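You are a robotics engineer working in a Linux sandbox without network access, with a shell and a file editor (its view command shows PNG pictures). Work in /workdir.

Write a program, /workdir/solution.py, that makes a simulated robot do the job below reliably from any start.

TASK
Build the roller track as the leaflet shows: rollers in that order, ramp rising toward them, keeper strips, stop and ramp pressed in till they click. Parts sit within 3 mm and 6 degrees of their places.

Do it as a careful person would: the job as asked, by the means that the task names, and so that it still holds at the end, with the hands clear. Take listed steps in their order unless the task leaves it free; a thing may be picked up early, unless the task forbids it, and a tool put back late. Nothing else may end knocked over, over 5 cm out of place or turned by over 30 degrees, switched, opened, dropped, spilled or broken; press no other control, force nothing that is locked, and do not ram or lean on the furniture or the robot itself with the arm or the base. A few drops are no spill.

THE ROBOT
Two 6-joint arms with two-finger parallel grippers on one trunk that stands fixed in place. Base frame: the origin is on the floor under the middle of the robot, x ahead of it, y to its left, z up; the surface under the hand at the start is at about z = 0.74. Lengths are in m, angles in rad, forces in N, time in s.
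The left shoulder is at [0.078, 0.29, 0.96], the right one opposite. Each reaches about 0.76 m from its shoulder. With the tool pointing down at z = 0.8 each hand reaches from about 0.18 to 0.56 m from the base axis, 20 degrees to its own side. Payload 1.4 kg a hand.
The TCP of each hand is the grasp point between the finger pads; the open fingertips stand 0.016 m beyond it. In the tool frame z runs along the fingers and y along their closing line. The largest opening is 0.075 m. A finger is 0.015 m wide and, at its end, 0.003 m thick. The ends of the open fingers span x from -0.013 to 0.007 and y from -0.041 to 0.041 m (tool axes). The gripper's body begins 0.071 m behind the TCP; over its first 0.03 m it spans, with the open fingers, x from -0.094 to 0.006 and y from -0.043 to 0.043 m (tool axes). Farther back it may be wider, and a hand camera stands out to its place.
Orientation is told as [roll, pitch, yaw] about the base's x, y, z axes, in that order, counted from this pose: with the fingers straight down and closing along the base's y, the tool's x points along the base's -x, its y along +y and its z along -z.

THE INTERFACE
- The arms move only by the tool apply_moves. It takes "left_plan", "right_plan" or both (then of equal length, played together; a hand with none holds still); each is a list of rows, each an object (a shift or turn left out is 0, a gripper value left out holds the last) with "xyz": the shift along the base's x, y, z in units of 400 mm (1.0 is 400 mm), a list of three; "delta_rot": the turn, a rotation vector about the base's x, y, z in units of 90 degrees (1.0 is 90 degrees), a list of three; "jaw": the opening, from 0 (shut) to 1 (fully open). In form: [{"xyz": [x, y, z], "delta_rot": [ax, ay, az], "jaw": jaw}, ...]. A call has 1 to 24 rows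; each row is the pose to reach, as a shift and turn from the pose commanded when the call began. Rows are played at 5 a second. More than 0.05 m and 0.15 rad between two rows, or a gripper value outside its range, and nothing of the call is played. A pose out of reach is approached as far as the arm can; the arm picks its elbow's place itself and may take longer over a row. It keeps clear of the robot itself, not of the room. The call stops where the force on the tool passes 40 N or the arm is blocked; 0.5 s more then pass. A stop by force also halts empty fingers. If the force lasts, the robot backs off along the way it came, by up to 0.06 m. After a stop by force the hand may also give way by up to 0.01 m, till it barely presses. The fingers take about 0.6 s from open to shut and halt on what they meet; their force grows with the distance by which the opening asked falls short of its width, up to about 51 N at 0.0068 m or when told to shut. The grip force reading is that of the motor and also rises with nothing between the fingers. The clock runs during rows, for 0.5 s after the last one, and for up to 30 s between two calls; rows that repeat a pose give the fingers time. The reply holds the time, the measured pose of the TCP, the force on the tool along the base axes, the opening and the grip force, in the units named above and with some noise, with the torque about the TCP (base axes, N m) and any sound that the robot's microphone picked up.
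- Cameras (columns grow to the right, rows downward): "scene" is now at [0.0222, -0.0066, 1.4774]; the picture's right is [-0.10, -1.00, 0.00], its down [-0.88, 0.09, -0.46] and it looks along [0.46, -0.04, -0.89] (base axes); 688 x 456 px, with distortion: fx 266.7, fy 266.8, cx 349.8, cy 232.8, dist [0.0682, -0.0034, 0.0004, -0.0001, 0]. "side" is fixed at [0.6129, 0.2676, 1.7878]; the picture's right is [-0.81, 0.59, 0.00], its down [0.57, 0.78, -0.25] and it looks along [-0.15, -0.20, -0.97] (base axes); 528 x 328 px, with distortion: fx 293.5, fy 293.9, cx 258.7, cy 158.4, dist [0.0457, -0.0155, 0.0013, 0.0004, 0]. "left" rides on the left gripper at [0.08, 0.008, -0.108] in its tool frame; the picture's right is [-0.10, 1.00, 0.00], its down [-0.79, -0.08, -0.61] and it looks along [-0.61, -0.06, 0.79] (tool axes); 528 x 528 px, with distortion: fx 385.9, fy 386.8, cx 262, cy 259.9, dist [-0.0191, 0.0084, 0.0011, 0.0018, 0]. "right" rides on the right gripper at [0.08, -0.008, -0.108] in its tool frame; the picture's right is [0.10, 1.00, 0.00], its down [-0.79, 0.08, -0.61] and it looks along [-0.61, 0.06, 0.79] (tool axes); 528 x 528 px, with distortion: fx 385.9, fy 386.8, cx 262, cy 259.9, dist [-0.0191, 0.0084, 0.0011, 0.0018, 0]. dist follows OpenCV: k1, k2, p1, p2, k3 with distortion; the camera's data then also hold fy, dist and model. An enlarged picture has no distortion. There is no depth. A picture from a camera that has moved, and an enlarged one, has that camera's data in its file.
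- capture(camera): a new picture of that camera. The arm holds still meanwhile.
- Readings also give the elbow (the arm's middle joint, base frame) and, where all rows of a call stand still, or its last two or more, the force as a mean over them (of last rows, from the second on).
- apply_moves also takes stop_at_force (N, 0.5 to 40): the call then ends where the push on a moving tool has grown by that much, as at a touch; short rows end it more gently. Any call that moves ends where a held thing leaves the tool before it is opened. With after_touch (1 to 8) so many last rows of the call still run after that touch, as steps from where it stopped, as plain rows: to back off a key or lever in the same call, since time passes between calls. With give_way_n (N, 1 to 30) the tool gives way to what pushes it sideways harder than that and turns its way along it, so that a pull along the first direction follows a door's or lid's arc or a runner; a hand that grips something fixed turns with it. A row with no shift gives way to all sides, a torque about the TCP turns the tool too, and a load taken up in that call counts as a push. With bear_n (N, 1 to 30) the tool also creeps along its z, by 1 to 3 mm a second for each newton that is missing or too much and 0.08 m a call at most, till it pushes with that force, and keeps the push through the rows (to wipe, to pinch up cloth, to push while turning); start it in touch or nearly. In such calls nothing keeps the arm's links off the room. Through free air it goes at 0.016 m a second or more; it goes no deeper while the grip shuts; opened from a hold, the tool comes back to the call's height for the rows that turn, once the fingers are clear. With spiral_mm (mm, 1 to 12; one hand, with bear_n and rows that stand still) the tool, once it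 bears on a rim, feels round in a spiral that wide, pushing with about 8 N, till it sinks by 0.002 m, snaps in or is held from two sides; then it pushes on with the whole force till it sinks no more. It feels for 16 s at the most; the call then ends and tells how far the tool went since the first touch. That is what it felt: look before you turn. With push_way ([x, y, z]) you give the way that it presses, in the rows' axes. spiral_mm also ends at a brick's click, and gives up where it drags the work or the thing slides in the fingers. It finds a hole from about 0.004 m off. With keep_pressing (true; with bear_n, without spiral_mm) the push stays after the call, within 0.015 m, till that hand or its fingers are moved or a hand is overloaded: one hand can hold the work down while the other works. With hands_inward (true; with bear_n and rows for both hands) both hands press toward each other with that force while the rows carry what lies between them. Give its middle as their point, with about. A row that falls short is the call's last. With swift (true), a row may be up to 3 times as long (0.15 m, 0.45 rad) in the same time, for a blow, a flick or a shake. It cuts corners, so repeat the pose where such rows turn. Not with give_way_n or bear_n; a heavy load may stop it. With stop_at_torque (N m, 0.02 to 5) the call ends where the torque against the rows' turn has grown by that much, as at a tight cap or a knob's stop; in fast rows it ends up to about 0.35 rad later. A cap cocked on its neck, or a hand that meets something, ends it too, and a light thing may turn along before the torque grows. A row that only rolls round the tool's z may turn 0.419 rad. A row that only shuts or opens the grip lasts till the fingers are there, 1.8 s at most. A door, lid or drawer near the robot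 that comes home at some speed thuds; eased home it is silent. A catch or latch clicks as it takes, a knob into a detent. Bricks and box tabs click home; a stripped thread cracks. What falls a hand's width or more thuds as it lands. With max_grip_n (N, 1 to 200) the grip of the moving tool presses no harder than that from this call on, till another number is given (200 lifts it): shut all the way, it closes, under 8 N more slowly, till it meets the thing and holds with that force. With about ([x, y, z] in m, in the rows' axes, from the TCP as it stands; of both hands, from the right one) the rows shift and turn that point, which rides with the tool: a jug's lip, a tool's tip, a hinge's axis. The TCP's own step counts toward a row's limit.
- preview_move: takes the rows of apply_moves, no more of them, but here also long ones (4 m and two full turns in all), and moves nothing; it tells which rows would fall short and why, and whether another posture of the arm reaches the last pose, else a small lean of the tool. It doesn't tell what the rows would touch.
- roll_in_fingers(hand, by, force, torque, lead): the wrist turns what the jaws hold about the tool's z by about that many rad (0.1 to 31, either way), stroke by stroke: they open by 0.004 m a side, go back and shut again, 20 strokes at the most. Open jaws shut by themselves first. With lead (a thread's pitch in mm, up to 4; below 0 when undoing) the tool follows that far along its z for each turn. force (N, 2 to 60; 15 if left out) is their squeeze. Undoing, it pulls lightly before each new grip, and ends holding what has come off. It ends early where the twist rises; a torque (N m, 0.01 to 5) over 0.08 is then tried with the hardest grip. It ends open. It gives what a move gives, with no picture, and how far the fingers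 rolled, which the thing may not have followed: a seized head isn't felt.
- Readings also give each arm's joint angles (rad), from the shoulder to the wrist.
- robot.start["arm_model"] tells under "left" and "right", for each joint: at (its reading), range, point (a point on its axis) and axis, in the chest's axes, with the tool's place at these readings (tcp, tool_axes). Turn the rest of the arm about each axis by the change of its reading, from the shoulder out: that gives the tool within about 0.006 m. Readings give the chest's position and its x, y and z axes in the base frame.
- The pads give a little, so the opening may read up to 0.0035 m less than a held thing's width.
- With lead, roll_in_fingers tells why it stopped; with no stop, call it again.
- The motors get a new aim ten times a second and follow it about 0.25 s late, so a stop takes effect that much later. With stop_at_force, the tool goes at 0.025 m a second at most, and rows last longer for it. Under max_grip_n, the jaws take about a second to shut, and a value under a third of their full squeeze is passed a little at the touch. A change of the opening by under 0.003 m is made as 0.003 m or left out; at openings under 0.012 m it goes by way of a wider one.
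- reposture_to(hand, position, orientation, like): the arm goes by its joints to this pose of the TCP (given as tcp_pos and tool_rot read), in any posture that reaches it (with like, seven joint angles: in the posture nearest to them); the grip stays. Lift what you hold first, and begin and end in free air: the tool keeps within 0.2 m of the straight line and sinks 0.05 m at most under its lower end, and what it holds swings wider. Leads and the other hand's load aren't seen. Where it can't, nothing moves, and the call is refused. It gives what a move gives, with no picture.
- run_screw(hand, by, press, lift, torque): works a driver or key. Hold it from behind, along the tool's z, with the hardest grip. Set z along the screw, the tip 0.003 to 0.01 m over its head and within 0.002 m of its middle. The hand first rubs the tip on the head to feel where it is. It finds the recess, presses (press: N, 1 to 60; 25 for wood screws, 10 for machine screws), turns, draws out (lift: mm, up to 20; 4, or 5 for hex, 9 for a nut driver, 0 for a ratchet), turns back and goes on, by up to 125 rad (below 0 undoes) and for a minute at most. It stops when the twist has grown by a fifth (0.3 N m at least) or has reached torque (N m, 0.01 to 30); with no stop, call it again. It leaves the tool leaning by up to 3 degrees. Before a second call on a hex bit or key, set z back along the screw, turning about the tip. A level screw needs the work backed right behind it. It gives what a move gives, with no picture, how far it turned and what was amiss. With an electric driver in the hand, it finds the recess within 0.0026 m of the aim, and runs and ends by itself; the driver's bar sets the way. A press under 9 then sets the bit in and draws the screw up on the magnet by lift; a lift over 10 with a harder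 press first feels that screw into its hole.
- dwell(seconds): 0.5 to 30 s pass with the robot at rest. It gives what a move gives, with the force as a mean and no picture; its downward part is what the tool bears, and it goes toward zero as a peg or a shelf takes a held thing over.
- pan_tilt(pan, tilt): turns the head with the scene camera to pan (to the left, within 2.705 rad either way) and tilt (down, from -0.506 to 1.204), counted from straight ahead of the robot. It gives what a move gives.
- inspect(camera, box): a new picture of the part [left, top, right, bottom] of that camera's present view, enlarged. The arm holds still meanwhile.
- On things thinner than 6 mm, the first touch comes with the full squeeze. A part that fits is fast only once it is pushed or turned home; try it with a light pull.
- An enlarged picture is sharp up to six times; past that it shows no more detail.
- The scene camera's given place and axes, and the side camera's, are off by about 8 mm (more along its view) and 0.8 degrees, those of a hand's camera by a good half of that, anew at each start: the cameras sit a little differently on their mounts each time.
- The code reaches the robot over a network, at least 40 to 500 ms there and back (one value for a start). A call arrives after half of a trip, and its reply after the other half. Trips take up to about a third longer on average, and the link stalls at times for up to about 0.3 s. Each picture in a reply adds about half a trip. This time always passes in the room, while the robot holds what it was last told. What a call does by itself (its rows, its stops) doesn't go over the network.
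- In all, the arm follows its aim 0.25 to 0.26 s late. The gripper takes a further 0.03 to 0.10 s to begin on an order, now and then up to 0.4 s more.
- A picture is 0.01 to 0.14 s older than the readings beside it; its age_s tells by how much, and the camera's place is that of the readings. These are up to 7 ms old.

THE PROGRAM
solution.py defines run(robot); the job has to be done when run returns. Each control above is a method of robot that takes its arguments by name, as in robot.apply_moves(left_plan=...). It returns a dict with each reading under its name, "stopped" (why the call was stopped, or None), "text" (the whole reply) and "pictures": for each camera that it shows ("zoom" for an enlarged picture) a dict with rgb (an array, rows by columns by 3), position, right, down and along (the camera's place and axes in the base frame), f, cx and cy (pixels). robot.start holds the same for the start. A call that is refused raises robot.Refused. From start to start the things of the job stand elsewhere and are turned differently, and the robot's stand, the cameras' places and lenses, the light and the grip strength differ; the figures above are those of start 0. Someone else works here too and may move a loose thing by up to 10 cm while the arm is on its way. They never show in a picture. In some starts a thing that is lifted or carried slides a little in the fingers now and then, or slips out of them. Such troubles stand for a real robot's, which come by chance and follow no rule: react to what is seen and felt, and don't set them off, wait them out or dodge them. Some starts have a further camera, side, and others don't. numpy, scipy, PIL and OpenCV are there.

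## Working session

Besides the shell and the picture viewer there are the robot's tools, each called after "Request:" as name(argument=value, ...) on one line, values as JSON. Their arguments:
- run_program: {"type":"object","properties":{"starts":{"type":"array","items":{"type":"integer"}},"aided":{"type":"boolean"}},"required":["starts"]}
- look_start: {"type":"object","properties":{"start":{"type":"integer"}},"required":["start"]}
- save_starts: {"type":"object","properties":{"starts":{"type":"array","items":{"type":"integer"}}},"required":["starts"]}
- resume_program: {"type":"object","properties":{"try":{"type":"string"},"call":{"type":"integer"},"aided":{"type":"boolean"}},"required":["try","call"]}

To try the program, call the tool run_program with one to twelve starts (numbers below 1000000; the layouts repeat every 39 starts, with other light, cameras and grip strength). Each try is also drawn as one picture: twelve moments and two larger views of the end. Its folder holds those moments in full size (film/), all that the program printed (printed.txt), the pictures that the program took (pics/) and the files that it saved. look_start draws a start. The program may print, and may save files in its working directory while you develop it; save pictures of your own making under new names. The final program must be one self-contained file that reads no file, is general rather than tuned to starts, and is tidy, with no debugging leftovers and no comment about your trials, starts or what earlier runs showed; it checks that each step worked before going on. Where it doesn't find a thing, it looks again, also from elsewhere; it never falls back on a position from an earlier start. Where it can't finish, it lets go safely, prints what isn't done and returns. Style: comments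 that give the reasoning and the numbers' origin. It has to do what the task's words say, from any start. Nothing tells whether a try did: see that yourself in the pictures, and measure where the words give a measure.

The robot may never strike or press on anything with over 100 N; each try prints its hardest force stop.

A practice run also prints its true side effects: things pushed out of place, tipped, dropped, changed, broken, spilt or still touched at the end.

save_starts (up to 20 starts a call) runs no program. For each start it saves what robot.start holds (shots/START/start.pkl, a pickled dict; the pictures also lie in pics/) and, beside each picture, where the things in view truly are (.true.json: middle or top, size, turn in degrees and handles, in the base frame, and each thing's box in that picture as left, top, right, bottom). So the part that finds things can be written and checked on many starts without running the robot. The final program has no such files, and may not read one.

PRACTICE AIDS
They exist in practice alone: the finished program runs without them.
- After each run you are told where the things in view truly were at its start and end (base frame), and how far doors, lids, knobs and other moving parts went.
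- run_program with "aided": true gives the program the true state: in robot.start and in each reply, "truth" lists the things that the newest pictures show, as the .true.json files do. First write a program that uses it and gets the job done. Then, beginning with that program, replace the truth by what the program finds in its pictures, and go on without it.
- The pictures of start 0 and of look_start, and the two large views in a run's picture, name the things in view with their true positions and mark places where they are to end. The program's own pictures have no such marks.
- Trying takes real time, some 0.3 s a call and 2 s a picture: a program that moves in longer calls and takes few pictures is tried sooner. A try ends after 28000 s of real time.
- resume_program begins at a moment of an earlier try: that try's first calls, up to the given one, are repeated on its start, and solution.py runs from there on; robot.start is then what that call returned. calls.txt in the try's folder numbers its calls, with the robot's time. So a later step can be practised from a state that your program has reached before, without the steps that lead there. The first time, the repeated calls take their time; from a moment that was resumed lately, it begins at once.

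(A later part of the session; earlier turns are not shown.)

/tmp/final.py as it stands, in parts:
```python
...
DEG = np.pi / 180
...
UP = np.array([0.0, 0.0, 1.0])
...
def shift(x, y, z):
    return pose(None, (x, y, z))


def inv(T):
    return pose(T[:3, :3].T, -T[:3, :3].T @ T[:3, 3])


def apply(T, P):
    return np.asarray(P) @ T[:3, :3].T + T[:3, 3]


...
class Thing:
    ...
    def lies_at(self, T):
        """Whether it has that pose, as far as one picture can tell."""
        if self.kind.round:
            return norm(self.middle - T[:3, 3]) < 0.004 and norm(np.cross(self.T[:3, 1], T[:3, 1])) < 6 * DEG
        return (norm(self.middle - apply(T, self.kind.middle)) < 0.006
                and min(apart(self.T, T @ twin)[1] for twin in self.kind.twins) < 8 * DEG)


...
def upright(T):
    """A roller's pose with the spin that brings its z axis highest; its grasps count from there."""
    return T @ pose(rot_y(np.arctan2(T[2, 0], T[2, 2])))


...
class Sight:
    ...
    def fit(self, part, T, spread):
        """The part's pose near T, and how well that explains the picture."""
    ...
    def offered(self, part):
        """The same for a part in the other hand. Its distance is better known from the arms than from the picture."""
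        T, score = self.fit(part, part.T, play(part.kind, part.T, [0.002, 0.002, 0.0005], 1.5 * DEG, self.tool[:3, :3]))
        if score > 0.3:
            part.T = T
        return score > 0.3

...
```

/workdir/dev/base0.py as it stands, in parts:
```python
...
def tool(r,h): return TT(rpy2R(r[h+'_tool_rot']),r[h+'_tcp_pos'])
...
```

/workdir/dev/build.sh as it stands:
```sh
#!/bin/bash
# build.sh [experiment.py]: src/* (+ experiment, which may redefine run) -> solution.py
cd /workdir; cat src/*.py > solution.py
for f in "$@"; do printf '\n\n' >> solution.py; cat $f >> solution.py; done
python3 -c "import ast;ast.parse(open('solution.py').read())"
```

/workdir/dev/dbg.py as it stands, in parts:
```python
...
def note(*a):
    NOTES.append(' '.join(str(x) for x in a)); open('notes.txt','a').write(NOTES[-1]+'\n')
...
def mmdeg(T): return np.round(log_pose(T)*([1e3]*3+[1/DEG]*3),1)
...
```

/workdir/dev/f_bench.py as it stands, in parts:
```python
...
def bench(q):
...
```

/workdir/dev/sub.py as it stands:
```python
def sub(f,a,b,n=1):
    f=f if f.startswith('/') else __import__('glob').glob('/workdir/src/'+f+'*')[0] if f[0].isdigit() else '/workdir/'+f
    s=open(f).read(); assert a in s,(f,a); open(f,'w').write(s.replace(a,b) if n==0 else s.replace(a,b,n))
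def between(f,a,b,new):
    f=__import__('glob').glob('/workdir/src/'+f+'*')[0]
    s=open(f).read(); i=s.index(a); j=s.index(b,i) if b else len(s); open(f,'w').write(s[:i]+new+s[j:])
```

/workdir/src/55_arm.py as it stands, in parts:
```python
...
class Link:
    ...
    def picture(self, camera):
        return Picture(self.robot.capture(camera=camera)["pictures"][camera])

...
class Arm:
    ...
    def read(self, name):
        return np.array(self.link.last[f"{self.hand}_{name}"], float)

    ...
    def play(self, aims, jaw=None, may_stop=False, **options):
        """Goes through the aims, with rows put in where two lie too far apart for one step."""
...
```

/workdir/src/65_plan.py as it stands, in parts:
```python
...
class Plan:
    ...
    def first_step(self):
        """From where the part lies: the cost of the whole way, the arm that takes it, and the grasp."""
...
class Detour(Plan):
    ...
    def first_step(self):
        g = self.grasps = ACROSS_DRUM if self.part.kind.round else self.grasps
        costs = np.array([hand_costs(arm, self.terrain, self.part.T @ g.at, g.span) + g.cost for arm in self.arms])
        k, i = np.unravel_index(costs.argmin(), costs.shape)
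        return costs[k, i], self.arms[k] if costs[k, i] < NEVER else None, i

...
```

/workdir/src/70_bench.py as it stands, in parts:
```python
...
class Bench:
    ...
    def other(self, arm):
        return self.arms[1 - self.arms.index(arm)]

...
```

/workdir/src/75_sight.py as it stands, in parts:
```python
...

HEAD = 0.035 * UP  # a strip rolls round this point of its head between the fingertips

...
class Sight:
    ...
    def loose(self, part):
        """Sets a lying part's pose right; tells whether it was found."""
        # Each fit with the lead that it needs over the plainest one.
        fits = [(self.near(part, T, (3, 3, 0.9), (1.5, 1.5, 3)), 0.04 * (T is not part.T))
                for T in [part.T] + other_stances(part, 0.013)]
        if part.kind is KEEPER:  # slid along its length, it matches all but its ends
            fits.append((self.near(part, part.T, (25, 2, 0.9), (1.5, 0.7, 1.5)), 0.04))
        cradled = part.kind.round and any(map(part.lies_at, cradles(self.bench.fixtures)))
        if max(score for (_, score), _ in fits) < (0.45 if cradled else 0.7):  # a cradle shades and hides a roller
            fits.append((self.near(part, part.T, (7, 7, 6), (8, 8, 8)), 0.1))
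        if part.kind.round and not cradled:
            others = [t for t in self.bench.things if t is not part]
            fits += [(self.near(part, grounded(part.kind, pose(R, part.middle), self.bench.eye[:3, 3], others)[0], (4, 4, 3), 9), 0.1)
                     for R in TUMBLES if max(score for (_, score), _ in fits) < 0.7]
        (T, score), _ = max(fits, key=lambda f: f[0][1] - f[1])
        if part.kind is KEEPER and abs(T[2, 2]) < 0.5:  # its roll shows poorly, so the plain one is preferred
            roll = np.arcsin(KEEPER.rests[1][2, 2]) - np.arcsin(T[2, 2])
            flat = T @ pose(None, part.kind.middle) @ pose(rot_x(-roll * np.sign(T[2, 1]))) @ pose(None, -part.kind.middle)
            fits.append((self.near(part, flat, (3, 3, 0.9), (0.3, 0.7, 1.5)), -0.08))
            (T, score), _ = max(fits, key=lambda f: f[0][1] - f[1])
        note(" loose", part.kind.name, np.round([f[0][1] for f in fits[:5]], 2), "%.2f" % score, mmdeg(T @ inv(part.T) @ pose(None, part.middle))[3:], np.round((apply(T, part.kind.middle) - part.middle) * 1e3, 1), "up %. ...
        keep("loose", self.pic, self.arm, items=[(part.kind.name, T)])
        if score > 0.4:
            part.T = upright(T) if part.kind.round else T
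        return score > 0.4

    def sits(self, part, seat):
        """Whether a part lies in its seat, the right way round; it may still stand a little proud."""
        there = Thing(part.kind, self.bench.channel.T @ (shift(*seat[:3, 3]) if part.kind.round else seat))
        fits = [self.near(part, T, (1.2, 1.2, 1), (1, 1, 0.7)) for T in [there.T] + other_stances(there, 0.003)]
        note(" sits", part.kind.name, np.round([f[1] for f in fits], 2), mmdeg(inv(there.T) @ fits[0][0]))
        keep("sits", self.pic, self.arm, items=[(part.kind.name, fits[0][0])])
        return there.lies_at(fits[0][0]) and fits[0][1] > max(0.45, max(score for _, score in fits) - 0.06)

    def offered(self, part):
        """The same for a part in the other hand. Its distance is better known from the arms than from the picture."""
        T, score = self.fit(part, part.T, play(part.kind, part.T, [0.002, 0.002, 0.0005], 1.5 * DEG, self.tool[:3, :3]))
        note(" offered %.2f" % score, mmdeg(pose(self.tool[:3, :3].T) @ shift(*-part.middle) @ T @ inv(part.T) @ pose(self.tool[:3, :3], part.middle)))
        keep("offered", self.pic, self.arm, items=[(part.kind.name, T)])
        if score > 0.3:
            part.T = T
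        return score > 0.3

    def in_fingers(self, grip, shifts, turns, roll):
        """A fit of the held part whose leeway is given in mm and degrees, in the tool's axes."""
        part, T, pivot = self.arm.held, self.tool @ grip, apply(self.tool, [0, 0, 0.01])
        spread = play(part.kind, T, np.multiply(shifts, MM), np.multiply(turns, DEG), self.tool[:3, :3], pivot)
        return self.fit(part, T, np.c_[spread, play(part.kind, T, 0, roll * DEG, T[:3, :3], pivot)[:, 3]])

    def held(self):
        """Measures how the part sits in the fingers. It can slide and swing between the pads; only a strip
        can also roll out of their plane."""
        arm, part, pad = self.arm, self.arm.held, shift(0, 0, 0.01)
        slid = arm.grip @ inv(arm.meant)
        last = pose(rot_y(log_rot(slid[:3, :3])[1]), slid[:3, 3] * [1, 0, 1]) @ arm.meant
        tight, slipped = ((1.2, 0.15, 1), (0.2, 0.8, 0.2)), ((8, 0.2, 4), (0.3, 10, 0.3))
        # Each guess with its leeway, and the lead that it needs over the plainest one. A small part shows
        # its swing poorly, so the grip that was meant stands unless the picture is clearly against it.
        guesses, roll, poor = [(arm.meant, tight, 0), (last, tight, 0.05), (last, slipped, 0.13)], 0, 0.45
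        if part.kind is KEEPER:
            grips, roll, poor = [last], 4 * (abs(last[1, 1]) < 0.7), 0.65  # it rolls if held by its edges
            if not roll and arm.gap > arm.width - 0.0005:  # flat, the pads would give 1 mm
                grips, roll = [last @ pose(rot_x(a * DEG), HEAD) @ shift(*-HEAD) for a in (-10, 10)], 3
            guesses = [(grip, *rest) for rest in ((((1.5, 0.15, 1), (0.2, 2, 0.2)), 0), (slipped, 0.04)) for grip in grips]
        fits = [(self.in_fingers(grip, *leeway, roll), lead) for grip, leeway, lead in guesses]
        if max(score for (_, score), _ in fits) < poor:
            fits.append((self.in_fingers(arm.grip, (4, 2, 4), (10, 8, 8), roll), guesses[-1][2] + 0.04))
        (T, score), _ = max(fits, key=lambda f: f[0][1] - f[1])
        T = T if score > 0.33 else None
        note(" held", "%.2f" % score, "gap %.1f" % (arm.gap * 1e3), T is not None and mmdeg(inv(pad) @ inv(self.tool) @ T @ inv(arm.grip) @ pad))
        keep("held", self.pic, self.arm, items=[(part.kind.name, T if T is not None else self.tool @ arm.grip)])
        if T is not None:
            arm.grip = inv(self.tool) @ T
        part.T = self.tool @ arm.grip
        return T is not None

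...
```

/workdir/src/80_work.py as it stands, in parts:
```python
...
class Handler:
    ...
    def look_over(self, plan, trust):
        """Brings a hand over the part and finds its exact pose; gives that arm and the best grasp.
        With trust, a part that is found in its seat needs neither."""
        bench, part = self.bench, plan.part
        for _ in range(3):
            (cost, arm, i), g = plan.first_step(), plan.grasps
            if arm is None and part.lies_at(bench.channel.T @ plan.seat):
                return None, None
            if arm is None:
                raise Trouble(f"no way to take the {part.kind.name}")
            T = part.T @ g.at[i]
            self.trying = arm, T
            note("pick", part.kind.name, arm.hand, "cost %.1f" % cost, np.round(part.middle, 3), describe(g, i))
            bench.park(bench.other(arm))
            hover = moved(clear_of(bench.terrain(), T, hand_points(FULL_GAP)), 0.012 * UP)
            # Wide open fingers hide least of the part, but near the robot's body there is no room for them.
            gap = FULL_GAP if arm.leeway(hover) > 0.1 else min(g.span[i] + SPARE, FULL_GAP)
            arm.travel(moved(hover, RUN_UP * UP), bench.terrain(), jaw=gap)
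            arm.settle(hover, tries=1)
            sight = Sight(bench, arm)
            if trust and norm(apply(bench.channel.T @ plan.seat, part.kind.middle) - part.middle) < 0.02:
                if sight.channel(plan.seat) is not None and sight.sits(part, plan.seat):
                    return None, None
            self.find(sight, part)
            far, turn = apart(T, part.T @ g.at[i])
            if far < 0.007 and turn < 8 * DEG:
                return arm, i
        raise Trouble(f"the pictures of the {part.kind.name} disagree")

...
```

View /tmp/m.png

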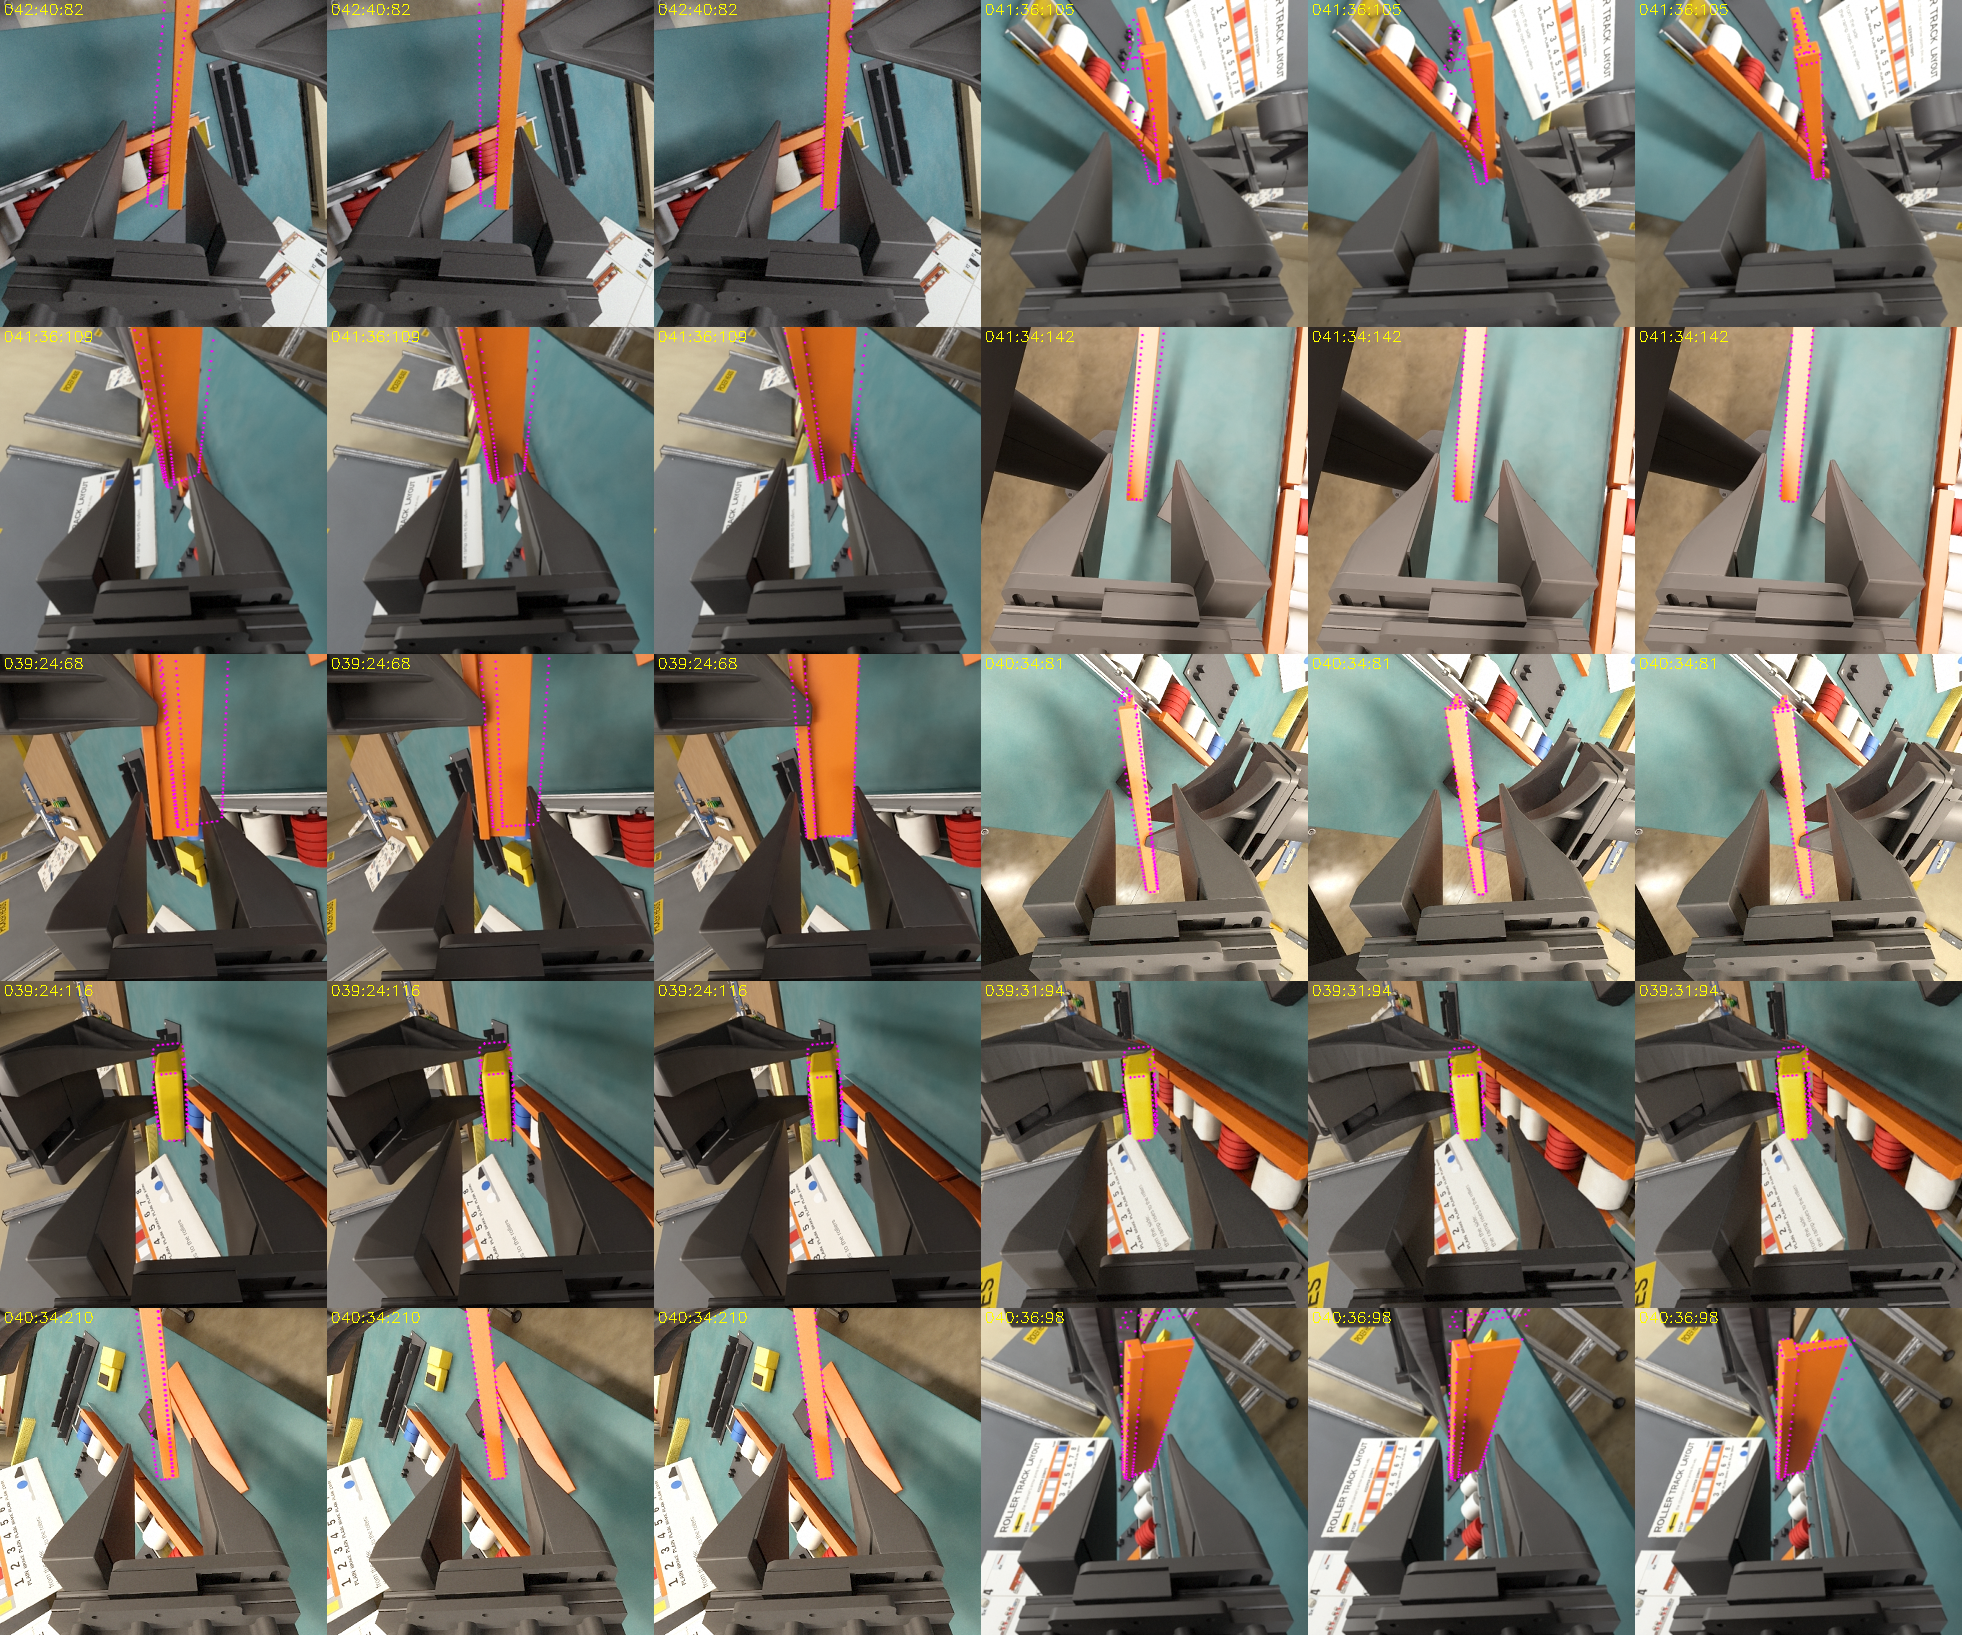

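```bash
cd /workdir && cat > /tmp/e.py <<'E'
exec(open('/workdir/dev/sub.py').read())
between('75','    def offered(self, part):','        note(" offered','''    def offered(self, part):
        """The same for a part in the other hand. Its distance is better known from the arms than from the picture."""
        axes, giver = self.tool[:3, :3], self.bench.other(self.arm).T
        T, score = self.fit(part, part.T, play(part.kind, part.T, [0.002, 0.002, 0.0005], 1.5 * DEG, axes))
        if score < 0.5:  # the giver's own camera tells poorly how it swings and rolls between the pads
            pivot = apply(giver, PADS)
            spread = np.c_[play(part.kind, part.T, [0.004, 0.004, 0.0015], 1.5 * DEG, axes),
                           play(part.kind, part.T, 0, 4 * DEG, giver[:3, :3], pivot)[:, 4],
                           play(part.kind, part.T, 0, 4 * DEG, part.T[:3, :3], pivot)[:, 3]]
            swung = self.fit(part, part.T, spread)
            if swung[1] > score + 0.1:
                T, score = swung
''')
sub('75','HEAD = 0.035 * UP  #','PADS = 0.01 * UP  # in the tool\'s frame: where the pads mostly touch a part\nHEAD = 0.035 * UP  #')
sub('75','apply(self.tool, [0, 0, 0.01])','apply(self.tool, PADS)')
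sub('75','arm, part, pad = self.arm, self.arm.held, shift(0, 0, 0.01)','arm, part = self.arm, self.arm.held')
sub('75','mmdeg(inv(pad) @ inv(self.tool) @ T @ inv(arm.grip) @ pad)','mmdeg(shift(*-PADS) @ inv(self.tool) @ T @ inv(arm.grip) @ shift(*PADS))')
sub('75','''        if score > 0.4:
            part.T = upright(T) if part.kind.round else T
        return score > 0.4
''','''        found = score > (0.33 if cradled else 0.4)
        if found:
            part.T = upright(T) if part.kind.round else T
        return found
''')
sub('75','''        return there.lies_at(fits[0][0]) and fits[0][1] > max(0.45, max(score for _, score in fits) - 0.06)''',
'''        least = 0.35 if part.kind.round else 0.45  # the walls and the hand shade a roller
        return there.lies_at(fits[0][0]) and fits[0][1] > max(least, max(score for _, score in fits) - 0.06)''')
sub('80','(cost, arm, i), g = plan.first_step(), plan.grasps','(_, arm, i), g = plan.first_step(), plan.grasps')
sub('80','"cost %.1f" % cost, np.round(part.middle','"cost %.1f" % _, np.round(part.middle')
E
python3 /tmp/e.py; grep -n -A22 '^def bench_area' src/45*; grep -h -E '^ sits .* roller' runs/04[0-2]_start*/notes.txt | sed 's/\[/ /;s/\]/ /' | awk '{print $4}' | sort -n | head -20 | tr '\n' ' '
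```

```text
33:def bench_area(view):
34-    """Mask of the open mat, and the outline of what stands at its far side (the two cards)."""
35-    mat = cv2.morphologyEx(view.paint("mat").astype(np.uint8), cv2.MORPH_OPEN, disc(9))
36-    outer = max(cv2.findContours(mat, cv2.RETR_EXTERNAL, cv2.CHAIN_APPROX_SIMPLE)[0], key=cv2.contourArea)
37-    area = cv2.fillConvexPoly(np.zeros_like(mat), cv2.convexHull(outer), 1)
38-    paper = cv2.morphologyEx(view.paint("white").astype(np.uint8), cv2.MORPH_OPEN, disc(7))
39-    cards = []
40-    for c in cv2.findContours(paper, cv2.RETR_EXTERNAL, cv2.CHAIN_APPROX_SIMPLE)[0]:
41-        x, y, w, h = cv2.boundingRect(c)
42-        if y < 10 and w > 100:  # they reach out of the view at the top
43-            cards.append(cv2.convexHull(c)[:, 0])
44-            cv2.fillConvexPoly(area, cards[-1], 0)
45-    return cv2.erode(area, disc(7)), cards
46-
47-
48-def best_boxes(weight, length, width, count, step):
49-    """Middles (pixels) and headings of the boxes of that size (mm) with the highest mean weight."""
50-    small = cv2.resize(weight.astype(np.float32), None, fx=1 / COARSE, fy=1 / COARSE, interpolation=cv2.INTER_AREA)
51-    r = int(np.hypot(length, width) / 2 / COARSE) + 1
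52-    down, right = np.mgrid[-r:r + 1, -r:r + 1] * COARSE
53-    yaws = np.arange(0, np.pi, step)
54-    scores = []
55-    for a in yaws:
0.4 0.43 0.44 0.48 0.5 0.5 0.5 0.52 0.52 0.52 0.52 0.52 0.52 0.53 0.53 0.54 0.54 0.54 0.54 0.54 
```

```bash
cd /workdir && python3 - <<'E'
exec(open('/workdir/dev/sub.py').read())
sub('45','''        x, y, w, h = cv2.boundingRect(c)
        if y < 10 and w > 100:''','''        _, top, width, _ = cv2.boundingRect(c)
        if top < 10 and width > 100:''')
E
for d in runs/03[5-9]_start* runs/04[0-2]_start*; do grep -B5 -E '^TROUBLE the .* roller is not in its seat' $d/notes.txt | grep -E 'sits |loose ' | grep -v '#' | sed "s|^|$d|"; done; python3 dev/final.py /tmp/final.py; awk 'length>120{print FILENAME":"FNR": "length}' /tmp/final.py | wc -l
```

```text
runs/040_start34 sits red roller [0.43] [-0.5 -0.6  1.5 -0.4  0.  -0.3]
runs/040_start34 loose red roller [0.43 0.43] 0.43 [-0.   0.2 -0.5] [-0.1  0.3  1.5] up 89.8
runs/041_start12 sits white roller [0.64] [ 1.7  0.7  1.5 -6.2  0.   1.3]
runs/041_start12 loose white roller [0.66] 0.66 [-0.1 -2.1  5.9] [-3.1  2.2  0.8] up 87.9
runs/041_start34 sits white roller [0.73] [ 1.3 -0.7  2.1  6.3  0.  -1.1]
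runs/041_start34 loose white roller [0.8] 0.80 [ 0.1 -6.6 -1. ] [-1.2 -1.4  1.8] up 83.4
runs/042_start46 sits red roller [0.44] [-0.9 -0.6  0.9 -0.5  0.  -0.1]
runs/042_start46 loose red roller [0.45] 0.45 [ 0.   0.5 -0.1] [-0.   1.5  0.7] up 89.5
runs/042_start62 sits red roller [0.4] [-0.5 -0.6  2.1 -0.6 -0.  -0.1]
runs/042_start62 loose red roller [0.4 0.4] 0.40 [ 0.   0.4 -0.8] [-0.2  1.2  2.1] up 89.6
UNUSED _
UNUSED local next_stop arm
3052 lines; 45 over 120, longest 145
45grep: runs/037_start6/notes.txt: No such file or directory
```

```bash
cd /workdir && grep -n "arm" src/65_plan.py | sed -n 1,5p >/dev/null; sed -n '/def next_stop/,/^$/p' src/65_plan.py; dev/build.sh dev/dbg.py dev/x_run.py && python3 -c "import ast;ast.parse(open('solution.py').read())" && grep -c restore solution.py; tail -8 solution.py
```

```text
    def next_stop(self, arm):
        """For the part as the arm now holds it: what comes next (None: nothing will do), the part's pose
        there, and the other hand's grasp."""
        # Fingers that hold a roller too deep land on the walls, and it drops the last bit.
        k, held = self.arms.index(arm), inv(arm.grip) @ shift(0, 0, -0.003 * self.part.kind.round)
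        total = self.to_go(k, held[None], np.array([arm.width]))[:, 0]
        if total.min() > 8 and self.onward is None:
            self.widen()
            return self.next_stop(arm)
        what, T, _ = self.stops[total.argmin()]
        note("next", what, "cost %.1f" % total.min(), np.round(T[:3, 3], 3))
        if total.min() >= NEVER or what != "air":
            return what if total.min() < NEVER else None, T, None
        costs = meeting_costs(self.part.shape, tuple(held.ravel()), arm.width) + self.onward[1 - k, total.argmin()]
        return what, T, self.takers[costs.argmin()]

    def next_stop(self, arm):
        return None, None, None
1


_run=run
def run(robot):
    t0=time.time(); c=Counter(robot)
    try: _run(c)
    except Exception: note(traceback.format_exc()); print('CRASH')
    finally: print('troubles',sum(n.startswith('TROUBLE') for n in NOTES),'real %.0f cpu %.0f'%(time.time()-t0,time.process_time())); dump()
```

Request:
run_program(starts=[112,85,79,101,107,71,87,90,113,114], aided=true)

```text
start 112: the program ran to its end; ended at 2105 s after 1129 calls; force stops 0; side effects: none; picture: runs/045_start112/film.png
truly, at the start (base frame, m): track channel middle [0.516, -0.056, 0.756], turned -89.0 degrees; plain roller middle [0.406, 0.285, 0.763], turned 0.0 degrees; brake roller middle [0.472, -0.385, 0.763], turned 0.0 degrees; plain roller middle [0.537, 0.285, 0.763], turned 0.0 degrees; plain roller middle [0.604, 0.285, 0.763], turned 0.0 degrees; brake roller middle [0.603, -0.385, 0.763], turned 0.0 degrees; plain roller middle [0.537, -0.385, 0.763], turned 0.0 degrees; plain roller middle [0.405, -0.385, 0.763], turned 0.0 degrees; entry roller middle [0.471, 0.285, 0.763], turned 0.0 degrees; keeper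 strip middle [0.375, 0.083, 0.745], turned -37.0 degrees; keeper strip middle [0.691, 0.073, 0.745], turned 86.0 degrees; keeper strip middle [0.719, -0.215, 0.745], turned -82.0 degrees; keeper strip middle [0.503, -0.518, 0.745], turned -150.0 degrees; carton stop middle [0.396, -0.259, 0.751], turned 12.0 degrees; entry ramp middle [0.396, -0.093, 0.755], turned 162.0 degrees
truly, at the end (base frame, m): track channel middle [0.515, -0.056, 0.756], turned -89.0 degrees; plain roller middle [0.511, 0.126, 0.765], turned -89.0 degrees; brake roller middle [0.515, -0.082, 0.765], turned 91.0 degrees; plain roller middle [0.514, -0.03, 0.765], turned -89.0 degrees; plain roller middle [0.513, 0.021, 0.765], turned -89.0 degrees; brake roller middle [0.512, 0.073, 0.765], turned 91.0 degrees; plain roller middle [0.516, -0.187, 0.765], turned -89.0 degrees; plain roller middle [0.516, -0.134, 0.765], turned 91.0 degrees; entry roller middle [0.517, -0.238, 0.765], turned -89.0 degrees; keeper strip middle [0.488, -0.161, 0.762], turned 91.0 degrees; keeper strip middle [0.544, -0.16, 0.762], turned 91.0 degrees; keeper strip middle [0.541, 0.048, 0.762], turned -89.0 degrees; keeper strip middle [0.485, 0.047, 0.762], turned -89.0 degrees; carton stop middle [0.511, 0.169, 0.778], turned -89.0 degrees; entry ramp middle [0.518, -0.278, 0.764], turned -89.0 degrees
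The roller track is built.
troubles 1 real 1396 cpu 259

start 85: the program ran to its end; ended at 2217 s after 1099 calls; force stops 0; side effects: none; picture: runs/045_start85/film.png
truly, at the start (base frame, m): track channel middle [0.5, 0.076, 0.756], turned -91.0 degrees; plain roller middle [0.406, 0.385, 0.763], turned 0.0 degrees; brake roller middle [0.472, -0.285, 0.763], turned 0.0 degrees; plain roller middle [0.537, 0.385, 0.763], turned 0.0 degrees; plain roller middle [0.604, 0.385, 0.763], turned 0.0 degrees; brake roller middle [0.603, -0.285, 0.763], turned 0.0 degrees; plain roller middle [0.537, -0.285, 0.763], turned 0.0 degrees; plain roller middle [0.405, -0.285, 0.763], turned 0.0 degrees; entry roller middle [0.471, 0.385, 0.763], turned 0.0 degrees; keeper strip middle [0.71, 0.081, 0.745], turned -103.0 degrees; keeper strip middle [0.639, 0.185, 0.763], turned -90.0 degrees; keeper strip middle [0.695, -0.298, 0.745], turned 77.0 degrees; keeper strip middle [0.638, -0.085, 0.763], turned -90.0 degrees; carton stop middle [0.504, -0.376, 0.751], turned 28.0 degrees; entry ramp middle [0.386, 0.256, 0.755], turned 57.0 degrees
truly, at the end (base frame, m): track channel middle [0.499, 0.076, 0.756], turned -91.0 degrees; plain roller middle [0.503, 0.258, 0.765], turned -91.0 degrees; brake roller middle [0.498, 0.051, 0.765], turned 89.0 degrees; plain roller middle [0.5, 0.103, 0.765], turned -91.0 degrees; plain roller middle [0.501, 0.154, 0.765], turned -91.0 degrees; brake roller middle [0.502, 0.206, 0.765], turned 89.0 degrees; plain roller middle [0.496, -0.053, 0.765], turned 89.0 degrees; plain roller middle [0.497, -0.002, 0.765], turned 89.0 degrees; entry roller middle [0.495, -0.106, 0.765], turned -91.0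 degrees; keeper strip middle [0.474, 0.181, 0.762], turned 89.0 degrees; keeper strip middle [0.53, 0.179, 0.762], turned -91.0 degrees; keeper strip middle [0.525, -0.028, 0.762], turned 89.0 degrees; keeper strip middle [0.469, -0.027, 0.762], turned -91.0 degrees; carton stop middle [0.504, 0.301, 0.778], turned -91.0 degrees; entry ramp middle [0.494, -0.146, 0.764], turned -91.0 degrees
The roller track is built.
troubles 3 real 1518 cpu 308

start 79: the program ran to its end; ended at 1620 s after 873 calls; force stops 0; side effects: none; picture: runs/045_start79/film.png
truly, at the start (base frame, m): track channel middle [0.456, -0.059, 0.756], turned -94.0 degrees; plain roller middle [0.406, 0.285, 0.763], turned 0.0 degrees; brake roller middle [0.472, -0.385, 0.763], turned 0.0 degrees; plain roller middle [0.537, 0.285, 0.763], turned 0.0 degrees; plain roller middle [0.604, 0.285, 0.763], turned 0.0 degrees; brake roller middle [0.603, -0.385, 0.763], turned 0.0 degrees; plain roller middle [0.537, -0.385, 0.763], turned 0.0 degrees; plain roller middle [0.405, -0.385, 0.763], turned 0.0 degrees; entry roller middle [0.471, 0.285, 0.763], turned 0.0 degrees; keeper strip middle [0.591, 0.085, 0.763], turned -90.0 degrees; keeper strip middle [0.689, 0.038, 0.748], turned -119.0 degrees; keeper strip middle [0.578, -0.129, 0.763], turned -85.0 degrees; keeper strip middle [0.649, -0.282, 0.747], turned -163.0 degrees; carton stop middle [0.326, -0.267, 0.751], turned -178.0 degrees; entry ramp middle [0.337, -0.135, 0.755], turned -79.0 degrees
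truly, at the end (base frame, m): track channel middle [0.455, -0.059, 0.756], turned -95.0 degrees; plain roller middle [0.47, 0.123, 0.765], turned -94.0 degrees; brake roller middle [0.453, -0.085, 0.765], turned 85.0 degrees; plain roller middle [0.461, 0.019, 0.765], turned -94.0 degrees; plain roller middle [0.457, -0.033, 0.765], turned -94.0 degrees; brake roller middle [0.465, 0.07, 0.765], turned 85.0 degrees; plain roller middle [0.445, -0.188, 0.765], turned 86.0 degrees; plain roller middle [0.449, -0.137, 0.765], turned 85.0 degrees; entry roller middle [0.441, -0.24, 0.765], turned -94.0 degrees; keeper strip middle [0.492, 0.042, 0.762], turned -95.0 degrees; keeper strip middle [0.436, 0.047, 0.762], turned 86.0 degrees; keeper strip middle [0.475, -0.165, 0.762], turned -95.0 degrees; keeper strip middle [0.419, -0.16, 0.762], turned -95.0 degrees; carton stop middle [0.473, 0.165, 0.778], turned -95.0 degrees; entry ramp middle [0.438, -0.28, 0.764], turned -94.0 degrees
The roller track is built.
troubles 1 real 1090 cpu 179

start 101: the program ran to its end; ended at 1933 s after 1027 calls; force stops 0; side effects: none; picture: runs/045_start101/film.png
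truly, at the start (base frame, m): track channel middle [0.464, 0.021, 0.756], turned -93.0 degrees; plain roller middle [0.406, 0.335, 0.763], turned 0.0 degrees; brake roller middle [0.472, -0.335, 0.763], turned 0.0 degrees; plain roller middle [0.537, 0.335, 0.763], turned 0.0 degrees; plain roller middle [0.604, 0.335, 0.763], turned 0.0 degrees; brake roller middle [0.603, -0.335, 0.763], turned 0.0 degrees; plain roller middle [0.537, -0.335, 0.763], turned 0.0 degrees; plain roller middle [0.405, -0.335, 0.763], turned 0.0 degrees; entry roller middle [0.471, 0.335, 0.763], turned 0.0 degrees; keeper strip middle [0.331, 0.301, 0.745], turned -82.0 degrees; keeper strip middle [0.685, 0.212, 0.747], turned 76.0 degrees; keeper strip middle [0.68, -0.074, 0.746], turned -80.0 degrees; keeper strip middle [0.583, -0.174, 0.763], turned -110.0 degrees; carton stop middle [0.345, -0.164, 0.751], turned -156.0 degrees; entry ramp middle [0.366, -0.07, 0.755], turned -108.0 degrees
truly, at the end (base frame, m): track channel middle [0.464, 0.021, 0.756], turned -93.0 degrees; plain roller middle [0.472, 0.203, 0.765], turned -93.0 degrees; brake roller middle [0.462, -0.005, 0.765], turned 87.0 degrees; plain roller middle [0.467, 0.099, 0.765], turned -93.0 degrees; plain roller middle [0.465, 0.047, 0.765], turned -93.0 degrees; brake roller middle [0.47, 0.151, 0.765], turned 87.0 degrees; plain roller middle [0.46, -0.057, 0.765], turned 88.0 degrees; plain roller middle [0.457, -0.109, 0.765], turned 87.0 degrees; entry roller middle [0.455, -0.161, 0.765], turned -93.0 degrees; keeper strip middle [0.487, -0.084, 0.762], turned 87.0 degrees; keeper strip middle [0.441, 0.126, 0.762], turned 87.0 degrees; keeper strip middle [0.497, 0.123, 0.762], turned -93.0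 degrees; keeper strip middle [0.431, -0.081, 0.762], turned -93.0 degrees; carton stop middle [0.475, 0.246, 0.778], turned -93.0 degrees; entry ramp middle [0.453, -0.201, 0.764], turned -93.0 degrees
The roller track is built.
troubles 2 real 1389 cpu 285

start 107: the program ran to its end; ended at 3481 s after 1389 calls; force stops 0; side effects: none; picture: runs/045_start107/film.png
truly, at the start (base frame, m): track channel middle [0.492, -0.151, 0.756], turned -83.0 degrees; plain roller middle [0.406, 0.235, 0.763], turned 0.0 degrees; brake roller middle [0.472, -0.435, 0.763], turned 0.0 degrees; plain roller middle [0.537, 0.235, 0.763], turned 0.0 degrees; plain roller middle [0.604, 0.235, 0.763], turned 0.0 degrees; brake roller middle [0.603, -0.435, 0.763], turned 0.0 degrees; plain roller middle [0.537, -0.435, 0.763], turned 0.0 degrees; plain roller middle [0.405, -0.435, 0.763], turned 0.0 degrees; entry roller middle [0.471, 0.235, 0.763], turned 0.0 degrees; keeper strip middle [0.309, 0.126, 0.745], turned -100.0 degrees; keeper strip middle [0.539, 0.183, 0.747], turned -176.0 degrees; keeper strip middle [0.59, -0.235, 0.763], turned -90.0 degrees; keeper strip middle [0.638, -0.235, 0.763], turned -90.0 degrees; carton stop middle [0.33, -0.292, 0.751], turned 177.0 degrees; entry ramp middle [0.598, -0.097, 0.755], turned -176.0 degrees
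truly, at the end (base frame, m): track channel middle [0.487, -0.151, 0.756], turned -82.0 degrees; plain roller middle [0.461, 0.029, 0.765], turned -82.0 degrees; brake roller middle [0.49, -0.177, 0.765], turned -82.0 degrees; plain roller middle [0.476, -0.074, 0.765], turned -82.0 degrees; plain roller middle [0.498, -0.228, 0.765], turned -81.0 degrees; brake roller middle [0.468, -0.023, 0.765], turned 98.0 degrees; plain roller middle [0.505, -0.279, 0.765], turned -82.0 degrees; plain roller middle [0.483, -0.125, 0.765], turned -82.0 degrees; entry roller middle [0.513, -0.332, 0.765], turned -82.0 degrees; keeper strip middle [0.474, -0.258, 0.762], turned -82.0 degrees; keeper strip middle [0.511, -0.008, 0.752], turned 98.0 degrees; keeper strip middle [0.444, -0.053, 0.762], turned -82.0 degrees; keeper strip middle [0.529, -0.25, 0.762], turned -82.0 degrees; carton stop middle [0.33, -0.292, 0.751], turned 177.0 degrees; entry ramp middle [0.61, -0.097, 0.755], turned 162.0 degrees
Gave up: no hand reaches the keeper strip
Not done: keeper strip, stop, ramp
troubles 31 real 2690 cpu 1165

start 71: the program ran to its end; ended at 1586 s after 867 calls; force stops 0; side effects: none; picture: runs/045_start71/film.png
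truly, at the start (base frame, m): track channel middle [0.465, -0.082, 0.756], turned -95.0 degrees; plain roller middle [0.406, 0.235, 0.763], turned 0.0 degrees; brake roller middle [0.472, -0.435, 0.763], turned 0.0 degrees; plain roller middle [0.537, 0.235, 0.763], turned 0.0 degrees; plain roller middle [0.604, 0.235, 0.763], turned 0.0 degrees; brake roller middle [0.603, -0.435, 0.763], turned 0.0 degrees; plain roller middle [0.537, -0.435, 0.763], turned 0.0 degrees; plain roller middle [0.405, -0.435, 0.763], turned 0.0 degrees; entry roller middle [0.471, 0.235, 0.763], turned 0.0 degrees; keeper strip middle [0.557, -0.012, 0.747], turned -88.0 degrees; keeper strip middle [0.709, 0.12, 0.745], turned -98.0 degrees; keeper strip middle [0.628, -0.26, 0.763], turned 69.0 degrees; keeper strip middle [0.717, -0.225, 0.745], turned 79.0 degrees; carton stop middle [0.346, 0.012, 0.751], turned 20.0 degrees; entry ramp middle [0.35, 0.326, 0.755], turned 159.0 degrees
truly, at the end (base frame, m): track channel middle [0.465, -0.082, 0.756], turned -95.0 degrees; plain roller middle [0.479, 0.1, 0.765], turned -95.0 degrees; brake roller middle [0.463, -0.107, 0.765], turned 85.0 degrees; plain roller middle [0.467, -0.055, 0.765], turned -94.0 degrees; plain roller middle [0.471, -0.004, 0.765], turned -94.0 degrees; brake roller middle [0.475, 0.048, 0.765], turned 85.0 degrees; plain roller middle [0.454, -0.212, 0.765], turned -95.0 degrees; plain roller middle [0.458, -0.159, 0.765], turned 86.0 degrees; entry roller middle [0.45, -0.263, 0.765], turned -95.0 degrees; keeper strip middle [0.445, 0.024, 0.762], turned 85.0 degrees; keeper strip middle [0.485, -0.187, 0.762], turned 85.0 degrees; keeper strip middle [0.429, -0.183, 0.762], turned 85.0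 degrees; keeper strip middle [0.501, 0.02, 0.762], turned 85.0 degrees; carton stop middle [0.483, 0.143, 0.778], turned -95.0 degrees; entry ramp middle [0.447, -0.303, 0.764], turned -94.0 degrees
The roller track is built.
troubles 0 real 1098 cpu 197

start 87: the program ran to its end; ended at 1868 s after 998 calls; force stops 0; side effects: none; picture: runs/045_start87/film.png
truly, at the start (base frame, m): track channel middle [0.502, -0.183, 0.756], turned 92.0 degrees; plain roller middle [0.406, 0.185, 0.763], turned 0.0 degrees; brake roller middle [0.472, -0.485, 0.763], turned 0.0 degrees; plain roller middle [0.537, 0.185, 0.763], turned 0.0 degrees; plain roller middle [0.604, 0.185, 0.763], turned 0.0 degrees; brake roller middle [0.603, -0.485, 0.763], turned 0.0 degrees; plain roller middle [0.537, -0.485, 0.763], turned 0.0 degrees; plain roller middle [0.405, -0.485, 0.763], turned 0.0 degrees; entry roller middle [0.471, 0.185, 0.763], turned 0.0 degrees; keeper strip middle [0.375, -0.093, 0.745], turned -125.0 degrees; keeper strip middle [0.524, 0.121, 0.745], turned -4.0 degrees; keeper strip middle [0.59, -0.285, 0.763], turned -90.0 degrees; keeper strip middle [0.714, -0.378, 0.745], turned -81.0 degrees; carton stop middle [0.307, -0.472, 0.751], turned -54.0 degrees; entry ramp middle [0.442, 0.276, 0.755], turned 114.0 degrees
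truly, at the end (base frame, m): track channel middle [0.501, -0.183, 0.756], turned 92.0 degrees; plain roller middle [0.506, -0.365, 0.765], turned 91.0 degrees; brake roller middle [0.505, -0.313, 0.765], turned 92.0 degrees; plain roller middle [0.498, -0.053, 0.765], turned -88.0 degrees; plain roller middle [0.499, -0.105, 0.765], turned -88.0 degrees; brake roller middle [0.501, -0.157, 0.765], turned 91.0 degrees; plain roller middle [0.502, -0.209, 0.765], turned 92.0 degrees; plain roller middle [0.503, -0.261, 0.765], turned 91.0 degrees; entry roller middle [0.496, -0.001, 0.765], turned -88.0 degrees; keeper strip middle [0.476, -0.287, 0.762], turned 92.0 degrees; keeper strip middle [0.532, -0.286, 0.762], turned 92.0 degrees; keeper strip middle [0.471, -0.08, 0.762], turned 92.0 degrees; keeper strip middle [0.527, -0.078, 0.762], turned 92.0 degrees; carton stop middle [0.508, -0.408, 0.778], turned 92.0 degrees; entry ramp middle [0.495, 0.039, 0.764], turned 92.0 degrees
The roller track is built.
troubles 3 real 1252 cpu 211

start 90: the program ran to its end; ended at 2551 s after 1162 calls; force stops 0; side effects: none; picture: runs/045_start90/film.png
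truly, at the start (base frame, m): track channel middle [0.503, 0.041, 0.756], turned 87.0 degrees; plain roller middle [0.406, 0.385, 0.763], turned 0.0 degrees; brake roller middle [0.472, -0.285, 0.763], turned 0.0 degrees; plain roller middle [0.537, 0.385, 0.763], turned 0.0 degrees; plain roller middle [0.604, 0.385, 0.763], turned 0.0 degrees; brake roller middle [0.603, -0.285, 0.763], turned 0.0 degrees; plain roller middle [0.537, -0.285, 0.763], turned 0.0 degrees; plain roller middle [0.405, -0.285, 0.763], turned 0.0 degrees; entry roller middle [0.471, 0.385, 0.763], turned 0.0 degrees; keeper strip middle [0.591, 0.185, 0.763], turned -90.0 degrees; keeper strip middle [0.639, 0.185, 0.763], turned -90.0 degrees; keeper strip middle [0.593, -0.052, 0.764], turned -84.0 degrees; keeper strip middle [0.358, -0.089, 0.745], turned -79.0 degrees; carton stop middle [0.698, -0.011, 0.751], turned 25.0 degrees; entry ramp middle [0.373, 0.074, 0.755], turned 50.0 degrees
truly, at the end (base frame, m): track channel middle [0.503, 0.041, 0.756], turned 87.0 degrees; plain roller middle [0.507, 0.118, 0.765], turned -93.0 degrees; brake roller middle [0.496, -0.088, 0.765], turned 87.0 degrees; plain roller middle [0.51, 0.171, 0.765], turned 87.0 degrees; plain roller middle [0.501, 0.015, 0.765], turned -93.0 degrees; brake roller middle [0.504, 0.067, 0.765], turned 87.0 degrees; plain roller middle [0.499, -0.037, 0.765], turned 87.0 degrees; plain roller middle [0.493, -0.141, 0.765], turned 87.0 degrees; entry roller middle [0.512, 0.222, 0.765], turned 87.0 degrees; keeper strip middle [0.481, 0.146, 0.762], turned -93.0 degrees; keeper strip middle [0.537, 0.143, 0.762], turned -93.0 degrees; keeper strip middle [0.47, -0.061, 0.762], turned 87.0 degrees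; keeper strip middle [0.525, -0.064, 0.762], turned 87.0 degrees; carton stop middle [0.491, -0.184, 0.778], turned -94.0 degrees; entry ramp middle [0.515, 0.263, 0.764], turned 87.0 degrees
The roller track is built.
troubles 4 real 1538 cpu 238

start 113: the program ran to its end; ended at 1611 s after 828 calls; force stops 0; side effects: none; picture: runs/045_start113/film.png
truly, at the start (base frame, m): track channel middle [0.438, -0.11, 0.756], turned -98.0 degrees; plain roller middle [0.356, 0.185, 0.763], turned 0.0 degrees; brake roller middle [0.422, -0.485, 0.763], turned 0.0 degrees; plain roller middle [0.487, 0.185, 0.763], turned 0.0 degrees; plain roller middle [0.554, 0.185, 0.763], turned 0.0 degrees; brake roller middle [0.553, -0.485, 0.763], turned 0.0 degrees; plain roller middle [0.487, -0.485, 0.763], turned 0.0 degrees; plain roller middle [0.355, -0.485, 0.763], turned 0.0 degrees; entry roller middle [0.421, 0.185, 0.763], turned 0.0 degrees; keeper strip middle [0.541, -0.015, 0.763], turned -90.0 degrees; keeper strip middle [0.667, 0.1, 0.745], turned -93.0 degrees; keeper strip middle [0.303, -0.141, 0.745], turned 98.0 degrees; keeper strip middle [0.629, -0.333, 0.747], turned 94.0 degrees; carton stop middle [0.629, -0.149, 0.751], turned -179.0 degrees; entry ramp middle [0.298, 0.062, 0.755], turned 25.0 degrees
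truly, at the end (base frame, m): track channel middle [0.438, -0.109, 0.756], turned -98.0 degrees; plain roller middle [0.462, 0.071, 0.765], turned -97.0 degrees; brake roller middle [0.435, -0.135, 0.765], turned 82.0 degrees; plain roller middle [0.441, -0.084, 0.765], turned -97.0 degrees; plain roller middle [0.448, -0.032, 0.765], turned -98.0 degrees; brake roller middle [0.455, 0.019, 0.765], turned 82.0 degrees; plain roller middle [0.421, -0.238, 0.765], turned -98.0 degrees; plain roller middle [0.428, -0.186, 0.765], turned 82.0 degrees; entry roller middle [0.414, -0.29, 0.765], turned -97.0 degrees; keeper strip middle [0.452, -0.216, 0.762], turned -98.0 degrees; keeper strip middle [0.424, -0.003, 0.762], turned 82.0 degrees; keeper strip middle [0.396, -0.208, 0.762], turned 82.0 degrees; keeper strip middle [0.479, -0.01, 0.762], turned -98.0 degrees; carton stop middle [0.468, 0.114, 0.778], turned -98.0 degrees; entry ramp middle [0.409, -0.329, 0.764], turned -98.0 degrees
The roller track is built.
troubles 0 real 1059 cpu 168

start 114: the program ran to its end; ended at 2090 s after 957 calls; force stops 0; side effects: none; picture: runs/045_start114/film.png
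truly, at the start (base frame, m): track channel middle [0.494, -0.15, 0.756], turned -90.0 degrees; plain roller middle [0.406, 0.185, 0.763], turned 0.0 degrees; brake roller middle [0.472, -0.485, 0.763], turned 0.0 degrees; plain roller middle [0.537, 0.185, 0.763], turned 0.0 degrees; plain roller middle [0.604, 0.185, 0.763], turned 0.0 degrees; brake roller middle [0.603, -0.485, 0.763], turned 0.0 degrees; plain roller middle [0.537, -0.485, 0.763], turned 0.0 degrees; plain roller middle [0.405, -0.485, 0.763], turned 0.0 degrees; entry roller middle [0.471, 0.185, 0.763], turned 0.0 degrees; keeper strip middle [0.488, 0.126, 0.745], turned 180.0 degrees; keeper strip middle [0.649, -0.002, 0.749], turned -173.0 degrees; keeper strip middle [0.735, -0.189, 0.745], turned -86.0 degrees; keeper strip middle [0.366, -0.28, 0.745], turned 72.0 degrees; carton stop middle [0.374, -0.575, 0.751], turned 59.0 degrees; entry ramp middle [0.421, 0.308, 0.755], turned 36.0 degrees
truly, at the end (base frame, m): track channel middle [0.494, -0.15, 0.756], turned -90.0 degrees; plain roller middle [0.494, -0.281, 0.765], turned -90.0 degrees; brake roller middle [0.493, -0.176, 0.765], turned -90.0 degrees; plain roller middle [0.493, 0.031, 0.765], turned -89.0 degrees; plain roller middle [0.493, -0.072, 0.765], turned -89.0 degrees; brake roller middle [0.493, -0.02, 0.765], turned 91.0 degrees; plain roller middle [0.494, -0.228, 0.765], turned -90.0 degrees; plain roller middle [0.493, -0.124, 0.765], turned 90.0 degrees; entry roller middle [0.494, -0.332, 0.765], turned -90.0 degrees; keeper strip middle [0.466, -0.254, 0.762], turned -90.0 degrees; keeper strip middle [0.522, -0.254, 0.762], turned -90.0 degrees; keeper strip middle [0.521, -0.046, 0.762], turned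 -90.0 degrees; keeper strip middle [0.465, -0.047, 0.762], turned 90.0 degrees; carton stop middle [0.493, 0.075, 0.778], turned -90.0 degrees; entry ramp middle [0.494, -0.372, 0.764], turned -90.0 degrees
The roller track is built.
troubles 1 real 1325 cpu 214
```

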